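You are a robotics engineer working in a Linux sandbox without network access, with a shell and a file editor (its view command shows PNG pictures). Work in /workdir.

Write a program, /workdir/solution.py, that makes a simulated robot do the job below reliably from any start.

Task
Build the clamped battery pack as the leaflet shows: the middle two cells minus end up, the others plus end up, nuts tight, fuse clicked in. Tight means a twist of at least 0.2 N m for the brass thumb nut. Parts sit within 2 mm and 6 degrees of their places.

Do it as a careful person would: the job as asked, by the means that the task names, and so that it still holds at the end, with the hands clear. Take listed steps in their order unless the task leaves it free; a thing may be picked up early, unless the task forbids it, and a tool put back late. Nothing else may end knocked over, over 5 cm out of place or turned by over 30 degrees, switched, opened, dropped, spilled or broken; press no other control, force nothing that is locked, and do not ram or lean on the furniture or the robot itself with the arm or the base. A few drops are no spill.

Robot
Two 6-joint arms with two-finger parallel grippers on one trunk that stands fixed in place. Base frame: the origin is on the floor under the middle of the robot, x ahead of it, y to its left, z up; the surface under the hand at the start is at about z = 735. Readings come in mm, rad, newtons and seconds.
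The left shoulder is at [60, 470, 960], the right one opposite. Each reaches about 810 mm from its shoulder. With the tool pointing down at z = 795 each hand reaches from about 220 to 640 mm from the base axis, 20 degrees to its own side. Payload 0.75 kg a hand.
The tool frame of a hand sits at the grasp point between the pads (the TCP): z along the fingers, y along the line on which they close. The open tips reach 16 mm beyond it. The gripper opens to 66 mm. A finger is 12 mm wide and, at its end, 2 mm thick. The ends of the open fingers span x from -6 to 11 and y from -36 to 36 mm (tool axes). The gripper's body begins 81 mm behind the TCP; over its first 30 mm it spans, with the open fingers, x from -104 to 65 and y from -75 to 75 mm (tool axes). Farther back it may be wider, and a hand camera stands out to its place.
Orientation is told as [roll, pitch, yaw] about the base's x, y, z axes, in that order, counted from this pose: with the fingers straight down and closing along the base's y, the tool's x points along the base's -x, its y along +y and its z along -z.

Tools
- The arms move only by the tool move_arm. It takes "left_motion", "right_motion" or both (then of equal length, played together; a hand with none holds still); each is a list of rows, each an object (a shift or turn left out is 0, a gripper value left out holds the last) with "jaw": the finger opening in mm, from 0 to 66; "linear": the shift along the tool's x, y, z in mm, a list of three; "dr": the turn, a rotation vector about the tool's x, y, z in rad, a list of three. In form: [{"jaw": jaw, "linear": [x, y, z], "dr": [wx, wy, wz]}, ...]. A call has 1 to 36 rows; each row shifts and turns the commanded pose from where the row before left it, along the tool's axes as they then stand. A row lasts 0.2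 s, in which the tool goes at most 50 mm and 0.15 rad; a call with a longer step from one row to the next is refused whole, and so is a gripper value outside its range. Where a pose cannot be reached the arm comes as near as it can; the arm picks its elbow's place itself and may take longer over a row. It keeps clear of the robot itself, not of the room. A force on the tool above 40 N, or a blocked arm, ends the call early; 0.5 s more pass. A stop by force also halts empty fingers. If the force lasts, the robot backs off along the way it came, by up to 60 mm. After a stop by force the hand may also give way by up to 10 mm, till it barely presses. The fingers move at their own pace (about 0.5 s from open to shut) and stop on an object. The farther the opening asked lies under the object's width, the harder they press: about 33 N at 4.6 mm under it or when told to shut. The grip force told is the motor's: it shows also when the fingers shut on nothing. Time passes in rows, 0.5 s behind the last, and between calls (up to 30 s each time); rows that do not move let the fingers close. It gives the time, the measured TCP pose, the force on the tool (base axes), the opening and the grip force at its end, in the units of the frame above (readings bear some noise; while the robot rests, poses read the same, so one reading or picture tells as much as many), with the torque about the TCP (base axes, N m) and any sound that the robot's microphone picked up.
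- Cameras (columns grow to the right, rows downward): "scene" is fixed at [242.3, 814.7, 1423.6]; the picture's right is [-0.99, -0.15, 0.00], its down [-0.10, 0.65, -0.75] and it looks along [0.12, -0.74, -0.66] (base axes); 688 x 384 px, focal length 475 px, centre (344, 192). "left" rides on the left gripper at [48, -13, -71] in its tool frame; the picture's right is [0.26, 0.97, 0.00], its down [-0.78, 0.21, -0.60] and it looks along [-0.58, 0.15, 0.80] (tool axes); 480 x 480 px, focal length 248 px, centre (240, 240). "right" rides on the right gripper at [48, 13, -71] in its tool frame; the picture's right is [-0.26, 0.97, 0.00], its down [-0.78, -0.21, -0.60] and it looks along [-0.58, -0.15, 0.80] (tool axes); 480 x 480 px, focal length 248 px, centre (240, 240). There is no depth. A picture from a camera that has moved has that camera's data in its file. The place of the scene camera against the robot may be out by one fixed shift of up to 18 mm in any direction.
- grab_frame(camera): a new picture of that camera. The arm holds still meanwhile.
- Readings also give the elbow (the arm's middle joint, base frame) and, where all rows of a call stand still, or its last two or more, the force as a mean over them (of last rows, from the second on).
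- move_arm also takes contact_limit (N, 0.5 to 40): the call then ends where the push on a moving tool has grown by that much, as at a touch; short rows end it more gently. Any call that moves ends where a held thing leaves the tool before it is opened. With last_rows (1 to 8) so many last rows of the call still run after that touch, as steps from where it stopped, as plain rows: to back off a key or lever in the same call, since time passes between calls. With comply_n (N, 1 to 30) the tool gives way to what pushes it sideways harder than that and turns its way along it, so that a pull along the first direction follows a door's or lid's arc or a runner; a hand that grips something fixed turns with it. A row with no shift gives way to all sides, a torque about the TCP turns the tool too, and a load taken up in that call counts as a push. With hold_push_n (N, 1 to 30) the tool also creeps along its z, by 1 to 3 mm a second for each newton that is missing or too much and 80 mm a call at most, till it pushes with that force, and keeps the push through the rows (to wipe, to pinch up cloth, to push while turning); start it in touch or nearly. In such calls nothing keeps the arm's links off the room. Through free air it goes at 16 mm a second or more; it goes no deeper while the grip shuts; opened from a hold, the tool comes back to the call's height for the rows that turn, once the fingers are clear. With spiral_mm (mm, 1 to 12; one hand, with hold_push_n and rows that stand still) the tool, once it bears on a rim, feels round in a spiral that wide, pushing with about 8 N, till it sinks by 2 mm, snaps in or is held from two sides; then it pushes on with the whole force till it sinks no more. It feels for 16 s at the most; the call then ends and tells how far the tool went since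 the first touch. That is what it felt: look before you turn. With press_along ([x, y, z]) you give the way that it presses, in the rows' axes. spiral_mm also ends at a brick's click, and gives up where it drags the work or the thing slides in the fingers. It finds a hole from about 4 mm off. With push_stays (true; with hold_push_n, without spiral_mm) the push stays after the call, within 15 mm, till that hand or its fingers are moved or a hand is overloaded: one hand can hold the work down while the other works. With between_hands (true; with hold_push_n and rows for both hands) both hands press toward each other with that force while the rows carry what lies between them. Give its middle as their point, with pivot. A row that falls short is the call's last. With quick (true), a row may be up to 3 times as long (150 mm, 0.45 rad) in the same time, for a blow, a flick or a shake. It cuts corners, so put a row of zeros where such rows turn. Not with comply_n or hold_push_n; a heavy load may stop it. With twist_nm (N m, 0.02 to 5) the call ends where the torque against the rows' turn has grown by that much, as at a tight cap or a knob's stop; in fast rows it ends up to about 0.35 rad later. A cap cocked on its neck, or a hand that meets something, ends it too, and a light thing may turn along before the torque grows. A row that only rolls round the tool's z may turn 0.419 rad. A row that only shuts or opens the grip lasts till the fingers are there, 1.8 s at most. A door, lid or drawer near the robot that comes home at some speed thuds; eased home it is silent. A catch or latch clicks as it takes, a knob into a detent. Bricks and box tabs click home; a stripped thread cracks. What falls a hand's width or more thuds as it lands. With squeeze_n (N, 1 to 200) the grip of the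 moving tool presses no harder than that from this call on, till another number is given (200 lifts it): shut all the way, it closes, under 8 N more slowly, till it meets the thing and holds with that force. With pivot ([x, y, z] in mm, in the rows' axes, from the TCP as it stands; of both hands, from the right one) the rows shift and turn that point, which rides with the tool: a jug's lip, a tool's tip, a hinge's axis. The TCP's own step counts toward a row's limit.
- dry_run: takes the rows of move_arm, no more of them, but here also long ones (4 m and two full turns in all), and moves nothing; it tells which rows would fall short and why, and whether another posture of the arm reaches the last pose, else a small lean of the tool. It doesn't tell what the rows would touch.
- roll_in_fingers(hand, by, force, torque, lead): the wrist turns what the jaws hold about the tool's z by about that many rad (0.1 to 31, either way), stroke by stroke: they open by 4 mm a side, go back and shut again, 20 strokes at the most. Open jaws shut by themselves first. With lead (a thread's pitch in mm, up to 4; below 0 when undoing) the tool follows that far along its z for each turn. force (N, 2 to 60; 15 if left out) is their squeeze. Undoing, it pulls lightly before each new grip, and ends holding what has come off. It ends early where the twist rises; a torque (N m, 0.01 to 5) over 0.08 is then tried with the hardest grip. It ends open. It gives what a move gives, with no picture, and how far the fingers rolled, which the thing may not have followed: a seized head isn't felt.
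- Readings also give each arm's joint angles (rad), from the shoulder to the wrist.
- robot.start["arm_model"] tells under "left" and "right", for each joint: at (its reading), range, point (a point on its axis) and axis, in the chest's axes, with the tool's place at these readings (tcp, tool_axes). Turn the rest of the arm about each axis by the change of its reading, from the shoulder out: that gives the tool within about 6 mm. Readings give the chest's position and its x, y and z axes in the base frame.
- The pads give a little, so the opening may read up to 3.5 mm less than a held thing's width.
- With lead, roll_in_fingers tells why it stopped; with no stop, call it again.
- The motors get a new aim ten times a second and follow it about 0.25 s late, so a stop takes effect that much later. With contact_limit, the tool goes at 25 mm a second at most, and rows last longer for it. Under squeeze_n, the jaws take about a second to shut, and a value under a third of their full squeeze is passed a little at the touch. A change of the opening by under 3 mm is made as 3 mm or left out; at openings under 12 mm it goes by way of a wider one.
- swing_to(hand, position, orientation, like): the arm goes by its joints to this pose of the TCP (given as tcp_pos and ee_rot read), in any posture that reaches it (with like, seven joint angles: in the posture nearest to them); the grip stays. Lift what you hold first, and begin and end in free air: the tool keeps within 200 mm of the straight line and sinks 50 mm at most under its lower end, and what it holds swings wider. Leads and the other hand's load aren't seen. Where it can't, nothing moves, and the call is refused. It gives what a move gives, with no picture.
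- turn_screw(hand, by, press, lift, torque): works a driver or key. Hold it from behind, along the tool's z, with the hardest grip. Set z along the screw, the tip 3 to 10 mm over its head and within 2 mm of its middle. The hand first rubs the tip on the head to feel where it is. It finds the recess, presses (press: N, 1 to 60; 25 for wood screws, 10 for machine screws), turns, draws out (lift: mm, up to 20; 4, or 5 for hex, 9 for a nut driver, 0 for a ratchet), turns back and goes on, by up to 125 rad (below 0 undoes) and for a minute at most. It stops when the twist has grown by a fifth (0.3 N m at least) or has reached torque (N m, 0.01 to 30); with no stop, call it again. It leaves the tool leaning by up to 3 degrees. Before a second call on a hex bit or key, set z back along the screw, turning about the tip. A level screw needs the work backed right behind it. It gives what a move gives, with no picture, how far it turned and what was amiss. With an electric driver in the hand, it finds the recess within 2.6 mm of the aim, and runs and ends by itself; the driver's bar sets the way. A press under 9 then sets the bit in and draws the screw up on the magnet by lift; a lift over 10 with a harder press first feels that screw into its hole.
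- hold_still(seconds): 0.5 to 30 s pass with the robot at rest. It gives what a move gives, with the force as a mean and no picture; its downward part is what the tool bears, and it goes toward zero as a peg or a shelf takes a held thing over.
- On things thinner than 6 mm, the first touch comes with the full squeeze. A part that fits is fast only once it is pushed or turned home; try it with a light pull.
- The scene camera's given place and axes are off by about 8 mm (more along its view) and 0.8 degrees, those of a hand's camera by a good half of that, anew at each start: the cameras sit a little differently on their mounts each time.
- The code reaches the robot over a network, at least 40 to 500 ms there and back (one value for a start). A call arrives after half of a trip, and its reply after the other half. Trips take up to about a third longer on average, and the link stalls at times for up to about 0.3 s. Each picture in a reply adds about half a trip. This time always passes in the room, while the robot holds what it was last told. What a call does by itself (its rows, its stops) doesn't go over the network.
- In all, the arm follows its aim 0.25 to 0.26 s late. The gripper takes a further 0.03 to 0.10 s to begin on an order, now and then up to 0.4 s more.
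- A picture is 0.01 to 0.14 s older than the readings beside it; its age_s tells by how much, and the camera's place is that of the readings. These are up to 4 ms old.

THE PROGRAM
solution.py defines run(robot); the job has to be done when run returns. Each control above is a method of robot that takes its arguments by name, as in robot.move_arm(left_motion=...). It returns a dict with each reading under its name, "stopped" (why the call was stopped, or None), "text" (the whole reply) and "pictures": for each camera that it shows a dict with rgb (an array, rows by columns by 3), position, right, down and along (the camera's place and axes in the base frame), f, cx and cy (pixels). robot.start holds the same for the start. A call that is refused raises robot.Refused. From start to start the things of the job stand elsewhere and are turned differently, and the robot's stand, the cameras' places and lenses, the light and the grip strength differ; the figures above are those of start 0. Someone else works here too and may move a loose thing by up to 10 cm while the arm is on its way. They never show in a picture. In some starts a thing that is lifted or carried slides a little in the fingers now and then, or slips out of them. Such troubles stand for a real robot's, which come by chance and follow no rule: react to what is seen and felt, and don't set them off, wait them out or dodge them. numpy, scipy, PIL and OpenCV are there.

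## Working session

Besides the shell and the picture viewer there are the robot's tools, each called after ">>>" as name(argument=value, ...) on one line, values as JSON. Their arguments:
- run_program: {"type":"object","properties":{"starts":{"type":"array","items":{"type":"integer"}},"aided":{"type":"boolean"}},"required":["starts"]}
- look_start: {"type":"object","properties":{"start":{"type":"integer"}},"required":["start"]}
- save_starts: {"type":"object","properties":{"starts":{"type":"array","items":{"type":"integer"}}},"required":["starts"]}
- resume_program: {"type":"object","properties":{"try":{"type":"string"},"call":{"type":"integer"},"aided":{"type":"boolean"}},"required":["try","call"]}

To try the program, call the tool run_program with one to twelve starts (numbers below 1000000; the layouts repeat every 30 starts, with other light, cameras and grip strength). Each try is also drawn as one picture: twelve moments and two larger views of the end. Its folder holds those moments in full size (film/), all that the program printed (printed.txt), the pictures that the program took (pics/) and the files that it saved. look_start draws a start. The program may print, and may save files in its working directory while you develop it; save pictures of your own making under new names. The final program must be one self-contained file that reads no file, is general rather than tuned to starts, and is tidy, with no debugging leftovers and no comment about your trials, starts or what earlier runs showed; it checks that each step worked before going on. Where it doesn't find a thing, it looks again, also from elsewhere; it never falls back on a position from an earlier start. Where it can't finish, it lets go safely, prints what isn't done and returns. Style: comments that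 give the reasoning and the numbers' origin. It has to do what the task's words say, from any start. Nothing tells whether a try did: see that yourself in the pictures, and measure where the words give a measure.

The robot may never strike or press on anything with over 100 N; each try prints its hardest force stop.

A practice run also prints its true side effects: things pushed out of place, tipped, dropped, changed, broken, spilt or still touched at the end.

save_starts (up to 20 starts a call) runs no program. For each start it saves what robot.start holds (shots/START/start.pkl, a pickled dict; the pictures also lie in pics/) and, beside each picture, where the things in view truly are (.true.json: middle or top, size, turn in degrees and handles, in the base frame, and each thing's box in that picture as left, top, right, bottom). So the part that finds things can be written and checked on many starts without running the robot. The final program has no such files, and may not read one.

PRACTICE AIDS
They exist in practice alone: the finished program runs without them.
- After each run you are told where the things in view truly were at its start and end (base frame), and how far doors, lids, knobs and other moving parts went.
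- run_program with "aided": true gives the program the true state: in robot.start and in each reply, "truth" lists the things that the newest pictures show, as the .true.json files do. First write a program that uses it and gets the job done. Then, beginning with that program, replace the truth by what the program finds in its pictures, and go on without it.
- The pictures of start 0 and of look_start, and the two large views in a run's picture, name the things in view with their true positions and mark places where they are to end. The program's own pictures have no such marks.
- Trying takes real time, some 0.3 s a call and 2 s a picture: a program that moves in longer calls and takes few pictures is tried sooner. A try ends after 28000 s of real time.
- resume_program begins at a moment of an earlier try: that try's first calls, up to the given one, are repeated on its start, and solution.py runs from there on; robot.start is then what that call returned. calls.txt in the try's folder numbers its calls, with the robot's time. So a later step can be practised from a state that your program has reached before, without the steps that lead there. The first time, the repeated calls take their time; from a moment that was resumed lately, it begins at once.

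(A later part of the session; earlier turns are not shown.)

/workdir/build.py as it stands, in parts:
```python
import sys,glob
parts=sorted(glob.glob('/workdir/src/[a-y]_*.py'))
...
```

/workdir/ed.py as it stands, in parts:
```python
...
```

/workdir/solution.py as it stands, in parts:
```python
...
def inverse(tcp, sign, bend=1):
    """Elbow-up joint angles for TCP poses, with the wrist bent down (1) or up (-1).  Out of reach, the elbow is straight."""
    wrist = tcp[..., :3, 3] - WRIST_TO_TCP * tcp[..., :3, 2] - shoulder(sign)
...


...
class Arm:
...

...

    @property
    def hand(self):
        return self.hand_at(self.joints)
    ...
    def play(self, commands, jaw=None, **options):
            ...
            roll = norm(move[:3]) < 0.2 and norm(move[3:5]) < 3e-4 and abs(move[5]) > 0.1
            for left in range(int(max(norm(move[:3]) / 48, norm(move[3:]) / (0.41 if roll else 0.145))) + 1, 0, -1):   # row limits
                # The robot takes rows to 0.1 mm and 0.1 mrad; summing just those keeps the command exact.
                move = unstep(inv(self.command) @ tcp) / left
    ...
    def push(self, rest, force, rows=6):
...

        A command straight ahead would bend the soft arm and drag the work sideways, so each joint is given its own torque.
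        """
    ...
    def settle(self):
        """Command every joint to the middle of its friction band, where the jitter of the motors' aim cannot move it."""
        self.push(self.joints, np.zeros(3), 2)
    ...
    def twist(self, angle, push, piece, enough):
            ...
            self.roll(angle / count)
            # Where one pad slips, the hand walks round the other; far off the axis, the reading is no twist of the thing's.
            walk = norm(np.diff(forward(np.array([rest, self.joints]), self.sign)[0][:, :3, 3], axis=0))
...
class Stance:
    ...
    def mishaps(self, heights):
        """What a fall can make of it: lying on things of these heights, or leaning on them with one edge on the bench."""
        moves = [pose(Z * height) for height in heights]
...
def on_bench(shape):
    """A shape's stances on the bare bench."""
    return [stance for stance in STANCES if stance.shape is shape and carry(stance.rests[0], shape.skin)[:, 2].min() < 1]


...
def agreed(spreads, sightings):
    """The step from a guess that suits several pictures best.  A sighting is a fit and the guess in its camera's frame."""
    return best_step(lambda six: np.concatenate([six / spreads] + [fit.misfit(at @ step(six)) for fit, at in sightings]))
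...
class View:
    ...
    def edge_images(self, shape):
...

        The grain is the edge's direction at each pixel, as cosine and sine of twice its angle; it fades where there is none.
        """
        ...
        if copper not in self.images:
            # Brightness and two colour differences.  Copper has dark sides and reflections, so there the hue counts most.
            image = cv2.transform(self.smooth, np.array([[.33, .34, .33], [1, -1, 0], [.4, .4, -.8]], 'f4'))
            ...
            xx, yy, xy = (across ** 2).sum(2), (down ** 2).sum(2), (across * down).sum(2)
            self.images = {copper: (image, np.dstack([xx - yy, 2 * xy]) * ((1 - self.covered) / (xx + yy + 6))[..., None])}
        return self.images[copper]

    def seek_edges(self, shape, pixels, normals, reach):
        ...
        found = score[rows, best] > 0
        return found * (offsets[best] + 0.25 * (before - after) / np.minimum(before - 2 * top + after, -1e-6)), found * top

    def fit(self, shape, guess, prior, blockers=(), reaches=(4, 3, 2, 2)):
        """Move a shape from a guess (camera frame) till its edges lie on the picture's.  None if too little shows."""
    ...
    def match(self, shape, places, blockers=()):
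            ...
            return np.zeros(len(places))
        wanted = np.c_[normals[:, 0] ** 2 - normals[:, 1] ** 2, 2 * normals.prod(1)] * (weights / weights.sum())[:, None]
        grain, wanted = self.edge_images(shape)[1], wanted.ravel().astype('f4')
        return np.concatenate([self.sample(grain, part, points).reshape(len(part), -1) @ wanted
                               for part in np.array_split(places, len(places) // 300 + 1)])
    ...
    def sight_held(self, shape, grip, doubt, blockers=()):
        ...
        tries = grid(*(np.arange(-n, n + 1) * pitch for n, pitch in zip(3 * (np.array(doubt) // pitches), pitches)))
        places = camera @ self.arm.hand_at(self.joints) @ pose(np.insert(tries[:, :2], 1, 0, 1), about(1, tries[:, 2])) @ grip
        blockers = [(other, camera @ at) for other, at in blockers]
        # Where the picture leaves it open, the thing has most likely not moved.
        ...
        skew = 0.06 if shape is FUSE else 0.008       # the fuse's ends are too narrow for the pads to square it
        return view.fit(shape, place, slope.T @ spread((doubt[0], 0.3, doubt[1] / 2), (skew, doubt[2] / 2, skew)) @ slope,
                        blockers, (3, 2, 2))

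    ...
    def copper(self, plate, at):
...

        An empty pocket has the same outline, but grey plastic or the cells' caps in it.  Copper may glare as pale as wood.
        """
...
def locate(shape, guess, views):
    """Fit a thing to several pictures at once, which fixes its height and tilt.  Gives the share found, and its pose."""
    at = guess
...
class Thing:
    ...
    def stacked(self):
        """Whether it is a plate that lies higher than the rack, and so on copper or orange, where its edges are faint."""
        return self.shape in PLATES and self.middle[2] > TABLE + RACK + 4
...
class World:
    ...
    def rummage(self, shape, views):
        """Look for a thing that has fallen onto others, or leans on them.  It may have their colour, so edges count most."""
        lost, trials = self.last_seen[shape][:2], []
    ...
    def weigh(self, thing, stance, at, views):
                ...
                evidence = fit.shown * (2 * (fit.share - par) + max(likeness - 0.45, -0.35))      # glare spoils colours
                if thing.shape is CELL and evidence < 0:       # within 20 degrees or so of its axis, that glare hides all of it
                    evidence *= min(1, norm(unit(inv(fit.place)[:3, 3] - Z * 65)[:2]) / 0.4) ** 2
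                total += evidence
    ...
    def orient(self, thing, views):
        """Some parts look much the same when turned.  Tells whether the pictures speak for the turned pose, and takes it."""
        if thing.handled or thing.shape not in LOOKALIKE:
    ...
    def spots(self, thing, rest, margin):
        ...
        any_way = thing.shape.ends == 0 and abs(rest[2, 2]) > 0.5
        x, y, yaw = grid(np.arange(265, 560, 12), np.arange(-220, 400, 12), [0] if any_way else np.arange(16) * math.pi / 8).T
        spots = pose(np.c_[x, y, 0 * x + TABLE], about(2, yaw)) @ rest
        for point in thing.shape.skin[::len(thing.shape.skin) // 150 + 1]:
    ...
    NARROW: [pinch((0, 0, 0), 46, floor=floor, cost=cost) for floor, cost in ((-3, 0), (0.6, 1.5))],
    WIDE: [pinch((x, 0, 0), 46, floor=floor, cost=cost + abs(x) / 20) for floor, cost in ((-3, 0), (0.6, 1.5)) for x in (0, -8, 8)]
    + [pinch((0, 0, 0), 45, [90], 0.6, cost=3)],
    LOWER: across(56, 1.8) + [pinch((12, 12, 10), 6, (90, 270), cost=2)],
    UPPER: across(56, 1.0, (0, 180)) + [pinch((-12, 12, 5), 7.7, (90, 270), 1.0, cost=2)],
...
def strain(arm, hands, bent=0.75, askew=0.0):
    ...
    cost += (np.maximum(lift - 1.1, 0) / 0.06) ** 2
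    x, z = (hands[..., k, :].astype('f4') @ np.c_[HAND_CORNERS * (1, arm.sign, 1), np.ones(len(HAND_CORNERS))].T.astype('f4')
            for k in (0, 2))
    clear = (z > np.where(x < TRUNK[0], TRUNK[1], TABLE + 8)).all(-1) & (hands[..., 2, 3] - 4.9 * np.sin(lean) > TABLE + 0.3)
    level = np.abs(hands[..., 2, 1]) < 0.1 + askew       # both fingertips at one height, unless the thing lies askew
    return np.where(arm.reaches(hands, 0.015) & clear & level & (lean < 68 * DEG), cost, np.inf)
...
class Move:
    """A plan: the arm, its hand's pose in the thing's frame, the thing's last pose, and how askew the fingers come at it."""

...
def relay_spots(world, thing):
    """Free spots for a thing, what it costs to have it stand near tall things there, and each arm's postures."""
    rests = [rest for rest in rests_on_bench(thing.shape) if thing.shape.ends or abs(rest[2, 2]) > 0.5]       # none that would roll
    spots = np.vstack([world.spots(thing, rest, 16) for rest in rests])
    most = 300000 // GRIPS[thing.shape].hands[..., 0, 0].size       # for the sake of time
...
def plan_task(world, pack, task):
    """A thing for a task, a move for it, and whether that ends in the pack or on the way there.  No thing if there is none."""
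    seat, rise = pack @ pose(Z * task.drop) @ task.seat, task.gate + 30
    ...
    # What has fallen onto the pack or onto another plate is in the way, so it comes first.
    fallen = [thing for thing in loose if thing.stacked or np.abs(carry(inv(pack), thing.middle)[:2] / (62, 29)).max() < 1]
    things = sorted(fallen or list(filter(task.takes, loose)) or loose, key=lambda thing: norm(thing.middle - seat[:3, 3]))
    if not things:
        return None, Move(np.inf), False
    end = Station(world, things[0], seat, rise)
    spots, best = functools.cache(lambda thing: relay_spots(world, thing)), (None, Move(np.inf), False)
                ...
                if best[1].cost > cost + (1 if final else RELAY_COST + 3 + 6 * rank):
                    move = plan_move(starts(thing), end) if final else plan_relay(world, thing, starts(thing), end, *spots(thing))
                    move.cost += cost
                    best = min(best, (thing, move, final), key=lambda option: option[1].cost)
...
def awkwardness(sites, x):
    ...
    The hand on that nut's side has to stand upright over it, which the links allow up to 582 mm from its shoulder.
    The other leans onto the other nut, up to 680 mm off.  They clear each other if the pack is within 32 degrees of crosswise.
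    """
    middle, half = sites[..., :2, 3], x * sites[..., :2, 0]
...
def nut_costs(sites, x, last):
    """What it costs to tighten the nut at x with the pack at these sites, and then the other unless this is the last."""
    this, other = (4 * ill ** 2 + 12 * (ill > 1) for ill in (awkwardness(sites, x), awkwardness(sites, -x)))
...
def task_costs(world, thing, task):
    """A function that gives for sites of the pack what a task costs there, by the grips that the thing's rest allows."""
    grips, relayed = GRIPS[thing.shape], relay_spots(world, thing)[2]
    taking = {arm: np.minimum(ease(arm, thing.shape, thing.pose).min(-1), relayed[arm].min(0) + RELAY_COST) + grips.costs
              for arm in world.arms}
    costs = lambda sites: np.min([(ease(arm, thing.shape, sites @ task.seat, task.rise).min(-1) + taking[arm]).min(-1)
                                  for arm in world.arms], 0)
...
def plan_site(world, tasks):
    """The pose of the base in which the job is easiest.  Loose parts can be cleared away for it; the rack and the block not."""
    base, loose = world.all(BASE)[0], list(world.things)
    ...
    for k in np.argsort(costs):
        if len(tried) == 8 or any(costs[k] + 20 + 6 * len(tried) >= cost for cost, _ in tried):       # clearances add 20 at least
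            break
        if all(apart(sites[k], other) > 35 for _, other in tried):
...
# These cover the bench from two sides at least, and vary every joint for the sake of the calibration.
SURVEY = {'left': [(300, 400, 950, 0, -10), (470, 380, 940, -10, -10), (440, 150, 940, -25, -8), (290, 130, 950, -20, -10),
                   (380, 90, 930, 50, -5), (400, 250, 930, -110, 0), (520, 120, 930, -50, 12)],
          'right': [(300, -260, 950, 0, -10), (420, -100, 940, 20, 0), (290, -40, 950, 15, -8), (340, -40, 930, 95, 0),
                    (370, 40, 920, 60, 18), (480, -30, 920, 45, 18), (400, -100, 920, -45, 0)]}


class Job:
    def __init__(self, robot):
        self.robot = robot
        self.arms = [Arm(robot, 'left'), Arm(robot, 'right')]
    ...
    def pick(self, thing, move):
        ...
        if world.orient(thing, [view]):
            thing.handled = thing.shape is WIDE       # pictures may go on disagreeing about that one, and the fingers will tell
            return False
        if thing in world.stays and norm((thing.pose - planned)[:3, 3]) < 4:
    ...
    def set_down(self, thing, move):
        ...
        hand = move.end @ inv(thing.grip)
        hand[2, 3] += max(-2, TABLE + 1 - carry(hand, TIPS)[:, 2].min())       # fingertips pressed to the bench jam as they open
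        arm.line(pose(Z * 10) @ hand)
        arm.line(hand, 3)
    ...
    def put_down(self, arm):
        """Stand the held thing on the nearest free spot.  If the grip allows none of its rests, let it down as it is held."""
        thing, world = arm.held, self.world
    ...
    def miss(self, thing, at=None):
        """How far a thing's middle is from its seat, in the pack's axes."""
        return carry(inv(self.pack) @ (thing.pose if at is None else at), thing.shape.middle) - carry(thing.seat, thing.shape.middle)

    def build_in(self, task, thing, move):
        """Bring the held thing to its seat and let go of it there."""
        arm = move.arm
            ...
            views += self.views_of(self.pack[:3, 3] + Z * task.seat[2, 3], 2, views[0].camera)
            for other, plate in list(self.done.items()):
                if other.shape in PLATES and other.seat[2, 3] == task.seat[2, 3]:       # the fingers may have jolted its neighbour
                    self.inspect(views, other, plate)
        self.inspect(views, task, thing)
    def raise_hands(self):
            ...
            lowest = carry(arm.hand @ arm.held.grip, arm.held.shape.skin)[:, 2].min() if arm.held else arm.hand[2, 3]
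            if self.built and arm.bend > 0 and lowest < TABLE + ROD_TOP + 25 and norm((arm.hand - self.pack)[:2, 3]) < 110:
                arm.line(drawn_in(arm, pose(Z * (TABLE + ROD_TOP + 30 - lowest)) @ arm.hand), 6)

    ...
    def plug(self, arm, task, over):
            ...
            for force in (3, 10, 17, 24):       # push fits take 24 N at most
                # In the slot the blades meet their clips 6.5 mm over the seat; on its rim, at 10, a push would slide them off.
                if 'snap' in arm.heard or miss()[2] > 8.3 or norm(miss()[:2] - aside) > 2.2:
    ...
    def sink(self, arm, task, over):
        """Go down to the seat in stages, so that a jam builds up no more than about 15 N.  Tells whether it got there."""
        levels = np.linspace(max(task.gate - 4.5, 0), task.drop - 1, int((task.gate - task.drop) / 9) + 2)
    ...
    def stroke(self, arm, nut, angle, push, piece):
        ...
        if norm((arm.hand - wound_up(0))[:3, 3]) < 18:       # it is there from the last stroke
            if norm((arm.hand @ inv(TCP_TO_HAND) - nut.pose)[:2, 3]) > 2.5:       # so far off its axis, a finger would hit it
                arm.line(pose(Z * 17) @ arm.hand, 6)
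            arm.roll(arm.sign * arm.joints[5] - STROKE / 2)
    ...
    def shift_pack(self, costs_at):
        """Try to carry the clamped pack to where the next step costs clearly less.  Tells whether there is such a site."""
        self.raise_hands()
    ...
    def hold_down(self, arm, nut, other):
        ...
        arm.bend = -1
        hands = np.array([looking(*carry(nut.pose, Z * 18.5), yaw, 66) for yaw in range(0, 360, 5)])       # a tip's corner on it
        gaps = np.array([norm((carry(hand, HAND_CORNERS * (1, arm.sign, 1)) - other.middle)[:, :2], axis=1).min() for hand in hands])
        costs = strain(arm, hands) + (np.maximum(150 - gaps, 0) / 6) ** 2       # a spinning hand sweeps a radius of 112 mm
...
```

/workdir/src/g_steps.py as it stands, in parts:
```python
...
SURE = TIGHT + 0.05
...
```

```bash
cd /workdir && cat > e25.py <<'E'
from ed import *
sub('b','"""Elbow-up joint angles for TCP poses, with the wrist bent down (1) or up (-1).  Out of reach, the elbow is straight."""',
    '"""Elbow-up joint angles for TCP poses, the wrist bent down (1) or up (-1).  Out of reach, the arm is straight."""')
sub('b',"""            for left in range(int(max(norm(move[:3]) / 48, norm(move[3:]) / (0.41 if roll else 0.145))) + 1, 0, -1):   # row limits
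""","""            count = int(max(norm(move[:3]) / 48, norm(move[3:]) / (0.41 if roll else 0.145))) + 1       # a row's limits
            for left in range(count, 0, -1):
""")
sub('b',"A command straight ahead would bend the soft arm and drag the work sideways, so each joint is given its own torque.","A command straight ahead would bend the soft arm and drag the work sideways, so each joint gets its own torque.")
sub('b','"""Command every joint to the middle of its friction band, where the jitter of the motors\' aim cannot move it."""','"""Command each joint to the middle of its friction band, where the jitter of its aim cannot move it."""')
sub('b',"# Where one pad slips, the hand walks round the other; far off the axis, the reading is no twist of the thing's.","# Where one pad slips, the hand walks round the other.  Far off the axis, the reading is no true twist.")
sub('c','"""What a fall can make of it: lying on things of these heights, or leaning on them with one edge on the bench."""','"""What a fall can make of it: lying on things of these heights, or leaning on them from the bench."""')
sub('c',"""    return [stance
            for stance in STANCES if stance""","""    return [stance for stance in STANCES
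            if stance""")
sub('d','"""The step from a guess that suits several pictures best.  A sighting is a fit and the guess in its camera\'s frame."""','"""The step from a guess that suits several pictures best.  A sighting is a fit and the guess in its frame."""')
sub('d',"The grain is the edge's direction at each pixel, as cosine and sine of twice its angle; it fades where there is none.","The grain is the edge's direction at each pixel, as cosine and sine of twice its angle.  It fades off the edges.")
sub('d',"# Brightness and two colour differences.  Copper has dark sides and reflections, so there the hue counts most.","# Brightness and two colour differences.  Copper has dark sides and reflections, so its hue counts most.")
sub('d',"An empty pocket has the same outline, but grey plastic or the cells' caps in it.  Copper may glare as pale as wood.","An empty pocket has the same outline, but grey plastic or the cells' caps in it.  Copper may glare as wood does.")
sub('d',"Copper may glare as wood does.","Copper may be pale as wood.")
sub('d','"""Fit a thing to several pictures at once, which fixes its height and tilt.  Gives the share found, and its pose."""','"""Fit a thing to several pictures at once, which fixes its height and tilt.  Gives its share and its pose."""')
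sub('d',"""            self.images = {copper: (image,
                                    np.dstack([xx - yy, 2 * xy]) * ((1 - self.covered) / (xx + yy + 6))[..., None])}
""","""            grain = np.dstack([xx - yy, 2 * xy]) * ((1 - self.covered) / (xx + yy + 6))[..., None]
            self.images = {copper: (image, grain)}
""")
sub('d',"""        return found * (offsets[best]
                        + 0.25 * (before - after) / np.minimum(before - 2 * top + after, -1e-6)), found * top
""","""        fraction = 0.25 * (before - after) / np.minimum(before - 2 * top + after, -1e-6)       # a parabola's vertex
        return found * (offsets[best] + fraction), found * top
""")
cut('d',"        wanted = np.c_[normals[:, 0] ** 2","        grain, wanted =","""        wanted = np.c_[normals[:, 0] ** 2 - normals[:, 1] ** 2, 2 * normals.prod(1)]
        wanted *= (weights / weights.sum())[:, None]
""")
cut('d',"        places = camera @ self.arm.hand_at(self.joints) @ pose(np.insert","        blockers = [(other, camera @ at)","""        moves = pose(np.insert(tries[:, :2], 1, 0, 1), about(1, tries[:, 2]))
        places = camera @ self.arm.hand_at(self.joints) @ moves @ grip
""")
cut('d',"        return view.fit(shape, place,\n","    @property\n    def tint","""        prior = spread((doubt[0], 0.3, doubt[1] / 2), (skew, doubt[2] / 2, skew))
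        return view.fit(shape, place, slope.T @ prior @ slope, blockers, (3, 2, 2))

""")
sub('e','"""Whether it is a plate that lies higher than the rack, and so on copper or orange, where its edges are faint."""','"""Whether it is a plate higher than the rack, and so on copper or orange, where its edges are faint."""')
sub('e','"""Look for a thing that has fallen onto others, or leans on them.  It may have their colour, so edges count most."""','"""Look for a thing that lies or leans on others.  It may have their colour, so edges count most."""')
sub('e',"""                if thing.shape is CELL and evidence < 0:       # within 20 degrees or so of its axis, that glare hides all of it
""","""                # Within 20 degrees or so of a cell's axis, that glare hides all of it.
                if thing.shape is CELL and evidence < 0:
""")
sub('e','"""Some parts look much the same when turned.  Tells whether the pictures speak for the turned pose, and takes it."""','"""Some parts look much the same when turned.  Takes the turned pose if the pictures speak for it; tells so."""')
cut('e',"        x, y, yaw = grid(np.arange(265","        spots = pose(np.c_[x, y","""        yaws = [0] if any_way else np.arange(16) * math.pi / 8
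        x, y, yaw = grid(np.arange(265, 560, 12), np.arange(-220, 400, 12), yaws).T
""")
cut('f',"    WIDE: [pinch((x, 0, 0), 46","    + [pinch((0, 0, 0), 45","""    WIDE: [pinch((x, 0, 0), 46, floor=floor, cost=cost + abs(x) / 20)
           for floor, cost in ((-3, 0), (0.6, 1.5)) for x in (0, -8, 8)]
""")
cut('f',"    x, z = (hands[..., k, :].astype","    level = np.abs","""    corners = np.c_[HAND_CORNERS * (1, arm.sign, 1), np.ones(len(HAND_CORNERS))].T.astype('f4')
    x, z = (hands[..., k, :].astype('f4') @ corners for k in (0, 2))
    clear = (z > np.where(x < TRUNK[0], TRUNK[1], TABLE + 8)).all(-1)
    clear &= hands[..., 2, 3] - 4.9 * np.sin(lean) > TABLE + 0.3
""")
sub('f','"""A plan: the arm, its hand\'s pose in the thing\'s frame, the thing\'s last pose, and how askew the fingers come at it."""','"""A plan: the arm, its hand\'s pose in the thing\'s frame, the thing\'s last pose, and how askew it is gripped."""')
sub('f',"""    rests = [rest for rest in rests_on_bench(thing.shape) if thing.shape.ends or abs(rest[2, 2]) > 0.5]       # none that would roll
""","""    # A round thing is never laid on its side, where it would roll.
    rests = [rest for rest in rests_on_bench(thing.shape) if thing.shape.ends or abs(rest[2, 2]) > 0.5]
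""")
sub('f','"""A thing for a task, a move for it, and whether that ends in the pack or on the way there.  No thing if there is none."""','"""A thing for a task (or None), a move for it, and whether that ends in the pack rather than on the way there."""')
cut('f',"    fallen = [thing\n","    if not things:","""    fallen = [thing for thing in loose
              if thing.stacked or np.abs(carry(inv(pack), thing.middle)[:2] / (62, 29)).max() < 1]
    things = sorted(fallen or list(filter(task.takes, loose)) or loose,
                    key=lambda thing: norm(thing.middle - seat[:3, 3]))
""")
cut('f',"                    move = plan_move(starts(thing), end) if final","                    move.cost += cost","""                    move = (plan_move(starts(thing), end) if final
                            else plan_relay(world, thing, starts(thing), end, *spots(thing)))
""")
sub('f',"The other leans onto the other nut, up to 680 mm off.  They clear each other if the pack is within 32 degrees of crosswise.","The other leans onto the other nut, up to 680 mm off.  They clear each other if the pack is within 32 degrees of\n    crosswise.")
sub('f','"""What it costs to tighten the nut at x with the pack at these sites, and then the other unless this is the last."""','"""The cost of tightening the nut at x with the pack at these sites, and then the other unless this is the last."""')
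sub('f','"""A function that gives for sites of the pack what a task costs there, by the grips that the thing\'s rest allows."""','"""A function that gives a task\'s cost for sites of the pack, by the grips that the thing\'s rest allows."""')
cut('f',"    taking = {arm: np.minimum(ease","    costs = lambda sites: np.min(","""    taking = {arm: np.minimum(ease(arm, thing.shape, thing.pose).min(-1), relayed[arm].min(0) + RELAY_COST)
              + grips.costs for arm in world.arms}
""")
sub('f','"""The pose of the base in which the job is easiest.  Loose parts can be cleared away for it; the rack and the block not."""','"""The base\'s pose in which the job is easiest.  Loose parts can be cleared away for it, the rack and block not."""')
sub('f',"""        if len(tried) == 8 or any(costs[k] + 20 + 6 * len(tried) >= cost for cost, _ in tried):       # clearances add 20 at least
""","""        # Over the whole job, the clearances add 20 at least.
        if len(tried) == 8 or any(costs[k] + 20 + 6 * len(tried) >= cost for cost, _ in tried):
""")
sub('g',"# that counts as tight.  More is asked of the strokes, one by one, though the pads may slip over the nut's corners first.","# that counts as tight.  More is asked, stroke by stroke, though the pads may slip over the nut's corners first.")
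cut('g',"SURVEY = {'left'","\n\nclass Job","""SURVEY = {'left': [(300, 400, 950, 0, -10), (470, 380, 940, -10, -10), (440, 150, 940, -25, -8),
                   (290, 130, 950, -20, -10), (380, 90, 930, 50, -5), (400, 250, 930, -110, 0),
                   (520, 120, 930, -50, 12)],
          'right': [(300, -260, 950, 0, -10), (420, -100, 940, 20, 0), (290, -40, 950, 15, -8), (340, -40, 930, 95, 0),
                    (370, 40, 920, 60, 18), (480, -30, 920, 45, 18), (400, -100, 920, -45, 0)]}
""")
sub('g',"""            thing.handled = thing.shape is WIDE       # pictures may go on disagreeing about that one, and the fingers will tell
""","""            # Pictures may go on disagreeing about the wide plate, and there the fingers will tell.
            thing.handled = thing.shape is WIDE
""")
sub('g',"""        hand[2, 3] += max(-2, TABLE + 1 - carry(hand, TIPS)[:, 2].min())       # fingertips pressed to the bench jam as they open
""","""        # Fingertips that are pressed to the bench jam as they open.
        hand[2, 3] += max(-2, TABLE + 1 - carry(hand, TIPS)[:, 2].min())
""")
sub('g','"""Stand the held thing on the nearest free spot.  If the grip allows none of its rests, let it down as it is held."""','"""Stand the held thing on the nearest free spot.  If the grip allows none of its rests, let it down as held."""')
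cut('g',"        return carry(inv(self.pack) @ (thing.pose if at is None","\n    def build_in","""        middle = thing.shape.middle
        return carry(inv(self.pack) @ (thing.pose if at is None else at), middle) - carry(thing.seat, middle)
""")
sub('g',"""            for other, plate in list(self.done.items()):
                if other.shape in PLATES and other.seat[2, 3] == task.seat[2, 3]:       # the fingers may have jolted its neighbour
""","""            for other, plate in list(self.done.items()):       # the fingers may have jolted its neighbour
                if other.shape in PLATES and other.seat[2, 3] == task.seat[2, 3]:
""")
cut('g',"            if self.built and arm.bend > 0 and lowest <","                arm.line(drawn_in(arm, pose(Z * (TABLE + ROD_TOP + 30","""            low = lowest < TABLE + ROD_TOP + 25
            if self.built and arm.bend > 0 and low and norm((arm.hand - self.pack)[:2, 3]) < 110:
""")
sub('g',"# In the slot the blades meet their clips 6.5 mm over the seat; on its rim, at 10, a push would slide them off.","# In the slot the blades meet their clips 6.5 mm over the seat.  On its rim, at 10, they would skid.")
sub('g','"""Go down to the seat in stages, so that a jam builds up no more than about 15 N.  Tells whether it got there."""','"""Go down to the seat in stages, so that a jam builds up about 15 N at most.  Tells whether it got there."""')
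sub('g',"""            if norm((arm.hand @ inv(TCP_TO_HAND) - nut.pose)[:2, 3]) > 2.5:       # so far off its axis, a finger would hit it
""","""            # So far off the nut's axis, a finger would hit it in rolling back.
            if norm((arm.hand @ inv(TCP_TO_HAND) - nut.pose)[:2, 3]) > 2.5:
""")
sub('g','"""Try to carry the clamped pack to where the next step costs clearly less.  Tells whether there is such a site."""','"""Try to carry the clamped pack to where the next step costs clearly less.  Tells whether there is a site."""')
sub('g',"""        hands = np.array([looking(*carry(nut.pose, Z * 18.5), yaw, 66) for yaw in range(0, 360, 5)])       # a tip's corner on it
""","""        # The tips' lower corners, 4.5 mm under their middle at this lean, come onto the nut's top.
        hands = np.array([looking(*carry(nut.pose, Z * 18.5), yaw, 66) for yaw in range(0, 360, 5)])
""")
E
python3 e25.py && grep -n '.\{121,\}' src/*.py; python3 build.py && python3 -c "
import ast;ast.parse(open('solution.py').read())" && diff <(cat src_bak9/*.py) solution.py | grep -c '^>' ; grep -n -i -E 'trial|start [0-9]|run [0-9]|debug|open\(|truth|TODO' solution.py; cat m28.py | head -30; cat m75.py | head -20
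```

```text
128
1178:        trials = []
1188:                           for weight, other, spot, _ in trials):
1197:                        trials.append((self.weigh(thing, stance, at, views), stance, at, thing))
1199:        for weight, _, _, thing in sorted(trials, key=lambda trial: -trial[0]):
1208:        lost, trials = self.last_seen[shape][:2], []
1218:                    trials.append(max(zip(edges + score[likely] / 3, places), key=lambda trial: trial[0]))
1220:        for score, at in sorted(trials, key=lambda trial: -trial[0])[:60]:
from lib import *
for st in map(int,sys.argv[1:]):
    A,V,T,W=world010(st); W.bare,W.relief=pickle.load(open(f'v/r{st}.pkl','rb')); t0=time.time()
    if W.missing(): continue
    job=object.__new__(Job); job.world=W; job.arms=A; base=W.all(BASE)[0]; m=plan_site(W,base,TASKS)
    s=f'{st} base {base.pose[:2,3].round()} '
    if m: base.pose=m.end; s+=f'-> {m.end[:2,3].round()} {yaw_of(m.end)/DEG:.0f} {m.arm.side[0]}{m.cost:.1f} '
    s+='%.0fs\n  '%(time.time()-t0); base.seat=pose(); job.built=[base]; job.pack=base.pose
    for task in TASKS:
        for _ in range(3):
            try: th,m,fin=job.choose(task)
            except Trouble as e: s+=' !!'+str(e); break
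            s+=f" {task.shape.name[:3]}{'' if fin else '~'}:{m.arm.side[0]}{angle_between((th.pose@m.grip)[:3,2],-Z)/DEG:.0f}/{m.cost:.1f}"; th.pose=m.end
            if fin: th.seat=inv(job.pack)@m.end; break
    print(s,'%.0fs'%(time.time()-t0),flush=True)
from m72 import *
def go(run,k,shape,near,lost,ns,vrun=None):
    job=setup(run,k,shape,near,lost); w=job.world; V=views_at(job,vrun or run,ns); t0=time.time(); print(run,shape.name,end=' '); w.rummage(shape,V)
    if shape not in w.missing():
        th=w.things[-1]; print(th.middle.round(1),th.pose[2,:3].round(2)); t,m,f=plan_task(w,job.pack,TASKS[k]); print(t is th,m.cost,f,m.arm and (m.arm.side,six(m.grip).round(),(th.pose@m.grip)[:3,2].round(2)))
    print('t',time.time()-t0)
go('041_start129',0,NARROW,(304,290),(312,217,810),[148,152,156,159],'042_start129')
go('038_start33',11,UPPER,(547,205),(301,-29,810),[524,528,532,535])
```

```bash
cd /workdir && export OMP_NUM_THREADS=1 OPENBLAS_NUM_THREADS=1 && sed -i 's/\btrials\b/options/g; s/\btrial\b/option/g' src/e_world.py && grep -n '.\{121,\}' src/*.py; python3 build.py && cat p_dev.py | head -90; timeout 300 python3 m75.py; diff <(cat src_bak9/*.py) solution.py | grep -v '^[<>] *#' | grep -v '"""' | head -150
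```

```text
import pickle,copyreg,traceback,os,time,json,sys
_SH={s.name:s for s in list(COUNTS)+[RODS,WELL,STAND,PACK]}
class _P(pickle.Pickler):
    def persistent_id(s,o):
        if isinstance(o,Shape) and o.name in _SH: return o.name
        if isinstance(o,Rec): return 'robot'
        if isinstance(o,Task): return 'task%d'%TASKS.index(o)
def _load(f,robot):
    class U(pickle.Unpickler):
        def persistent_load(s,p): return robot if p=='robot' else TASKS[int(p[4:])] if p.startswith('task') else _SH[p]
        def find_class(s,m,n): return globals()[n] if n in('Job','Arm','World','Thing','Fit','Move') else super().find_class(m,n)
    return U(f).load()
class _P2(_P):
    def reducer_override(s,o):
        if type(o).__name__ in('Job','Arm','World','Thing','Fit','Move'): return (copyreg._reconstructor,(dict,dict,{'__cls':type(o).__name__}),None,None,iter(o.__dict__.items()))
        return NotImplemented
def _thaw(o,seen):
    if id(o) in seen: return seen[id(o)]
    if isinstance(o,dict) and '__cls' in o:
        x=seen[id(o)]=object.__new__(globals()[o['__cls']]); x.__dict__.update({k:_thaw(v,seen) for k,v in o.items() if k!='__cls'}); return x
    if isinstance(o,dict): return {k:_thaw(v,seen) for k,v in o.items()}
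    if isinstance(o,list):
        x=seen[id(o)]=[]; x+=[_thaw(v,seen) for v in o]; return x
    return o
def thaw(path,robot):
    k,n,j=_load(open(path,'rb'),robot); return k,n,_thaw(j,{})
class Rec:
    Refused=Exception
    def __init__(s,robot): s.r=robot; s.start=robot.start; s.n=0; s.f=open('rec.pkl','wb'); s.Refused=robot.Refused; s.dump('start',{},robot.start); s.t=0
    def dump(s,name,kw,rep):
        rep=dict(rep); rep['pictures']={c:{k:v for k,v in p.items() if k!='rgb'} for c,p in (rep.get('pictures') or {}).items()}; pickle.dump((s.n,name,kw,rep),s.f); s.f.flush()
    def __getattr__(s,name):
        def call(**kw):
            s.n+=1; rep=getattr(s.r,name)(**kw); s.dump(name,kw,rep); s.t=rep.get('t',s.t)
            if rep.get('heard'): LOG('NOTE heard',name,rep['heard'])
            if rep.get('stopped') or 'out of reach' in rep['text'] or 'would meet' in rep['text']: LOG('!!',name,rep.get('stopped'),'' if rep.get('stopped') else rep['text'][:160].replace('\n',' '))
            return rep
        return call
R=None; LOGF=None; CFG={}
def LOG(*a,loud=False):
    t=' '.join(np.array2string(np.asarray(x,float),precision=1,suppress_small=True,separator=',').replace(' ','') if isinstance(x,(np.ndarray,tuple)) else ('%.2f'%x if isinstance(x,float) else str(x)) for x in a)
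    LOGF.write(f'{R.n:4d} {R.t:6.0f} {t}\n'); LOGF.flush()
    if loud: print(R.n,t)
def six(T): v=unstep(T); return np.r_[v[:3],v[3:]/DEG]
def wrapm(cls,name,before=None,after=None):
    f=getattr(cls,name)
    def g(s,*a,**k):
        c=before(s,*a,**k) if before else None
        r=f(s,*a,**k)
        if after: after(s,c,r,*a,**k)
        return r
    setattr(cls,name,g)
FITS=[('none',None)]*3; TQ=[]
def _fit(v,c,r,shape,guess,prior,blockers=(),*a,**k): v.__dict__.setdefault('drawn',[]).append((shape,r,blockers)); FITS[:]=FITS[-3:]+[(shape.name,r)]
def fs(k=-1): n,f=FITS[k]; return f'{n[:4]}:'+('%.2f/%.2f'%(f.share,f.shown) if f else 'None')
def instrument():
    wrapm(View,'fit',after=_fit)
    wrapm(Arm,'land',lambda s,*a,**k:R.n,lambda s,c,r,hand,*a,**k:LOG('  land',r,R.n-c,(s.hand-hand)[:3,3],'F',s.force))
    wrapm(Arm,'line',None,lambda s,c,r,hand,pace=10,**k:pace<5 and LOG('  line z%.1f'%(hand[2,3]-TABLE),(s.hand-hand)[:3,3],'F',s.force))
    wrapm(Arm,'grip',None,lambda s,c,r,j,**k:LOG('  grip',float(j),s.jaw))
    wrapm(Job,'recover',lambda s,t:LOG(' RECOVER',str(t)[:90],loud=True))
    wrapm(Job,'find_pack',lambda s:s.pack,lambda s,c,r:LOG(' FINDPACK',six(inv(c)@s.pack)))
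    wrapm(World,'forget',lambda s,t:LOG(' FORGET',t.shape.name,t.middle))
    wrapm(Job,'check_held',lambda s,v,*a:v.arm.held.grip,lambda s,c,r,v,*a:LOG('  held',r,fs(),six(v.arm.held.grip@inv(c))))
    wrapm(Job,'sight_pack',lambda s,*a,**k:s.pack,lambda s,c,r,*a,**k:LOG('  pack',r,fs(-2),fs(),six(inv(c)@s.pack)))
    wrapm(Job,'offset',None,lambda s,c,r,v,task,thing,span:LOG('  offset',thing.shape.name,fs(),None if r is None else s.miss(thing,s.pack@thing.seat@r),None if r is None else six(r)[3:]))
    wrapm(Job,'inspect',None,lambda s,c,r,v,task,*a:task in s.done or LOG(' NOT SEATED',task.words,loud=True))
    wrapm(Job,'pick',lambda s,t,m:(LOG(' pick',t.shape.name,t.middle,m.arm.side,'cost',float(m.cost),'w',float(m.width),'lean %.0f'%(angle_between((t.pose@m.grip)[:3,2],-Z)/DEG),'to',m.end[:3,3]),t.pose)[1],lambda s,c,r,t,m:LOG('  picked',r,fs(),(t.pose-c)[:3,3]))
    wrapm(Job,'aim',None,lambda s,c,r,arm,*a:LOG('  miss',s.miss(arm.held),six(inv(s.pack@arm.held.seat)@arm.held.pose)[3:]))
    wrapm(Job,'sink',None,lambda s,c,r,*a:LOG('  sink',r))
    wrapm(Job,'search',lambda s,sh,*a:sh in s.world.missing() and LOG(' SEARCH',sh.name,loud=True))
    wrapm(World,'rummage',None,lambda s,c,r,sh,v:LOG(' RUMMAGE',sh.name,sh not in s.missing() and s.things[-1].middle,s.things[-1].pose[2,:3]*10,loud=True))
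    wrapm(Job,'set_down',lambda s,t,m:LOG(' set_down',m.end[:3,3],'%.0f'%(yaw_of(m.end)/DEG)))
    wrapm(Arm,'twist',lambda s,*a:(TQ.clear(),s.hand)[1],lambda s,c,r,*a:LOG('  twist %.2f'%r,' '.join('%d'%(100*t[0]) for t in TQ[1:-1]),'F',TQ[-2][1].round(),(TQ[-2][2]-c)[:3,3]))
    wrapm(Arm,'play',None,lambda s,*a,**k:TQ.append((s.torque[2],s.force,s.hand)))
    wrapm(Arm,'push',None,lambda s,c,r,rest,f,*a:s.held and s.held.shape is FUSE and s.held.seat is not None and LOG('  push',float(f[2]),JOB.miss(s.held,s.hand@s.held.grip),'F',s.force,s.heard[-20:]))
    wrapm(Job,'hold_down',None,lambda s,c,r,a,n,o:LOG(' hold',a.side,(a.hand[:3,3]-carry(n.pose,Z*18.5)),'F',a.force,'q',a.joints*10))
    wrapm(Job,'let_up',lambda s,a:LOG(' letup',a.hand[:3,3],'F',a.force))
    wrapm(Job,'stroke',None,lambda s,c,r,a,n,*b:LOG(' turn',n.seat[:3,3],s.pack[:2,3],'%.0f'%(yaw_of(s.pack)/DEG)))
    wrapm(Job,'vantage',None,lambda s,c,r,v,h:LOG('  vantage',rot(-Z*yaw_of(h))@(r-h)[:3,3]))
def save(job,k):
    with open(f'ck{k}.pkl','wb') as f: _P2(f).dump((k,R.n,job))
def dostep(job,k):
    if k==17: job.clamp(); LOG('TIGHT',float(job.twist),loud=job.twist<0.27)
    else: job.survey() if k==-2 else job.place_base() if k==-1 else job.withdraw() if k==19 else job.do(TASKS[:min(k,17)+1])
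def run(robot):
    global R,LOGF,JOB
    R=Rec(robot); LOGF=open('log.txt','w'); instrument(); cfg=CFG; t0=time.process_time(); w0=time.time()
    try:
        k0=-2
041_start129 narrow plate [316.3 249.8 755.5] [0.   0.03 1.  ]
True 1.2916757741189704 True ('left', array([  0.,   0.,  -3., 180.,  -0.,   0.]), array([-0.03, -0.  , -1.  ]))
t 4.168299198150635
038_start33 upper frame [338.9 -20.  789.7] [0.84 0.   0.54]
True 4.480313332185792 True ('right', array([  -2.,    0.,    3.,   -0., -154.,   -0.]), array([-0.51,  0.04, -0.86]))
t 6.137269973754883
0a1,10
> 
> 1. The hand cameras survey the bench.  Edge models of the parts are fitted to the pictures.  That also tells by how much
>    the arms' readings are out, which is several times the play that the parts have.
> 2. The base is brought to where both hands can work on it, unless it stands there already.
> 3. The parts go in by the leaflet's order.  Each is looked at before it is taken, in the fingers, and in its seat.
>    What has been moved or has slipped is looked for again and taken from where it now is.
> 4. Both nuts are run down.  Then one hand holds the pack down while the other tightens each, by the wrist's torque.
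> 5. The fuse is pushed in till its latch is heard, and the hands go back up.
59,62d68
< def wrap(angle):
<     return (angle + math.pi) % (2 * math.pi) - math.pi
< 
< 
134c140
---
252c258,259
<             for left in range(int(max(norm(move[:3]) / 48, norm(move[3:]) / (0.41 if roll else 0.145))) + 1, 0, -1):   # row limits
---
>             count = int(max(norm(move[:3]) / 48, norm(move[3:]) / (0.41 if roll else 0.145))) + 1       # a row's limits
>             for left in range(count, 0, -1):
313c320
<         A command straight ahead would bend the soft arm and drag the work sideways, so each joint is given its own torque.
---
>         A command straight ahead would bend the soft arm and drag the work sideways, so each joint gets its own torque.
321c328
---
338c345
---
423c430
<         broadside = norm(np.cross(edges[:, 3:6], unit(eye - edges[:, :3])), axis=1)     # seen end on, an edge says little
---
>         broadside = norm(np.cross(edges[:, 3:6], unit(eye - edges[:, :3])), axis=1)  # seen end on, an edge says little
502c509
<         shape.post(x, 0, 2.9, 10, ROD_TOP - 1, weight=0.6, foot=0, top=0.5).ring(x, 0, 1.9, ROD_TOP, 0.5)      # chamfered
---
>         shape.post(x, 0, 2.9, 10, ROD_TOP - 1, weight=0.6, foot=0, top=0.5).ring(x, 0, 1.9, ROD_TOP, 0.5)  # chamfered
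551c558
---
618c625,626
<     return [stance for stance in STANCES if stance.shape is shape and carry(stance.rests[0], shape.skin)[:, 2].min() < 1]
---
>     return [stance for stance in STANCES
>             if stance.shape is shape and carry(stance.rests[0], shape.skin)[:, 2].min() < 1]
677,678c685,687
<     return best_step(lambda six: np.concatenate([six / spreads] + [fit.misfit(at @ step(six)) for fit, at in sightings]))
---
>     return best_step(lambda six: np.concatenate([six / spreads]
>                                                 + [fit.misfit(at @ step(six)) for fit, at in sightings]))
737c746
<         The grain is the edge's direction at each pixel, as cosine and sine of twice its angle; it fades where there is none.
---
>         The grain is the edge's direction at each pixel, as cosine and sine of twice its angle.  It fades off the edges.
741c750
---
748c757,758
<             self.images = {copper: (image, np.dstack([xx - yy, 2 * xy]) * ((1 - self.covered) / (xx + yy + 6))[..., None])}
---
>             grain = np.dstack([xx - yy, 2 * xy]) * ((1 - self.covered) / (xx + yy + 6))[..., None]
>             self.images = {copper: (image, grain)}
765c775,776
<         return found * (offsets[best] + 0.25 * (before - after) / np.minimum(before - 2 * top + after, -1e-6)), found * top
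---
>         fraction = 0.25 * (before - after) / np.minimum(before - 2 * top + after, -1e-6)       # a parabola's vertex
>         return found * (offsets[best] + fraction), found * top
798c809,810
<         wanted = np.c_[normals[:, 0] ** 2 - normals[:, 1] ** 2, 2 * normals.prod(1)] * (weights / weights.sum())[:, None]
---
>         wanted = np.c_[normals[:, 0] ** 2 - normals[:, 1] ** 2, 2 * normals.prod(1)]
>         wanted *= (weights / weights.sum())[:, None]
834c846,847
<         return self.fit(shape, camera @ guess, axes.T @ prior @ axes, [(other, camera @ at) for other, at in blockers], reaches)
---
>         return self.fit(shape, camera @ guess, axes.T @ prior @ axes,
>                         [(other, camera @ at) for other, at in blockers], reaches)
846c859,860
<         places = camera @ self.arm.hand_at(self.joints) @ pose(np.insert(tries[:, :2], 1, 0, 1), about(1, tries[:, 2])) @ grip
---
>         moves = pose(np.insert(tries[:, :2], 1, 0, 1), about(1, tries[:, 2]))
>         places = camera @ self.arm.hand_at(self.joints) @ moves @ grip
852,853c866,867
<         return view.fit(shape, place, slope.T @ spread((doubt[0], 0.3, doubt[1] / 2), (skew, doubt[2] / 2, skew)) @ slope,
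<                         blockers, (3, 2, 2))
---
>         prior = spread((doubt[0], 0.3, doubt[1] / 2), (skew, doubt[2] / 2, skew))
>         return view.fit(shape, place, slope.T @ prior @ slope, blockers, (3, 2, 2))
944c958
<         An empty pocket has the same outline, but grey plastic or the cells' caps in it.  Copper may glare as pale as wood.
---
>         An empty pocket has the same outline, but grey plastic or the cells' caps in it.  Copper may be pale as wood.
972c986
---
1045d1058
<     return badness
1076c1089
---
1110c1123,1124
<         return [thing for thing in self.things if thing is not but and (thing.seat is None or not but or but.shape is not PACK)]
---
>         return [thing for thing in self.things
>                 if thing is not but and (thing.seat is None or not but or but.shape is not PACK)]
1161d1174
<         return stays
1165c1178
<         trials = []
---
>         options = []
1173,1174c1186,1188
<                     if any(stance is other and norm((at - spot)[:2, 3]) < 6 and (weight > 0.25 or abs(at[:3, 0] @ spot[:3, 0]) > 0.95)
<                            for weight, other, spot, _ in trials):
---
>                     if any(stance is other and norm((at - spot)[:2, 3]) < 6
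>                            and (weight > 0.25 or abs(at[:3, 0] @ spot[:3, 0]) > 0.95)
>                            for weight, other, spot, _ in options):
1176c1190,1191
<                     fits = {self.sight(view, Thing(shape, pose(Z * 5 * askew) @ at @ rest, askew), 6): rest for rest in stance.rests}
---
>                     fits = {self.sight(view, Thing(shape, pose(Z * 5 * askew) @ at @ rest, askew), 6): rest
>                             for rest in stance.rests}
1182c1197
<                         trials.append((self.weigh(thing, stance, at, views), stance, at, thing))
---
>                         options.append((self.weigh(thing, stance, at, views), stance, at, thing))
1184c1199
<         for weight, _, _, thing in sorted(trials, key=lambda trial: -trial[0]):
---
>         for weight, _, _, thing in sorted(options, key=lambda option: -option[0]):
1192,1193c1207,1208
<         lost, trials = self.last_seen[shape][:2], []
---
>         lost, options = self.last_seen[shape][:2], []
1203c1218
<                     trials.append(max(zip(edges + score[likely] / 3, places), key=lambda trial: trial[0]))
---
>                     options.append(max(zip(edges + score[likely] / 3, places), key=lambda option: option[0]))
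1205c1220
<         for score, at in sorted(trials, key=lambda trial: -trial[0])[:60]:
---
>         for score, at in sorted(options, key=lambda option: -option[0])[:60]:
1240c1255,1256
<                 if thing.shape is CELL and evidence < 0:       # within 20 degrees or so of its axis, that glare hides all of it
---
>                 if thing.shape is CELL and evidence < 0:
1254c1270
---
1260c1276,1277
<             fits = [view.sight(thing.shape, at, 3, blockers=blockers) for at in (thing.pose, turned) if view.faces(thing.middle)]
---
>             fits = [view.sight(thing.shape, at, 3, blockers=blockers)
>                     for at in (thing.pose, turned) if view.faces(thing.middle)]
```

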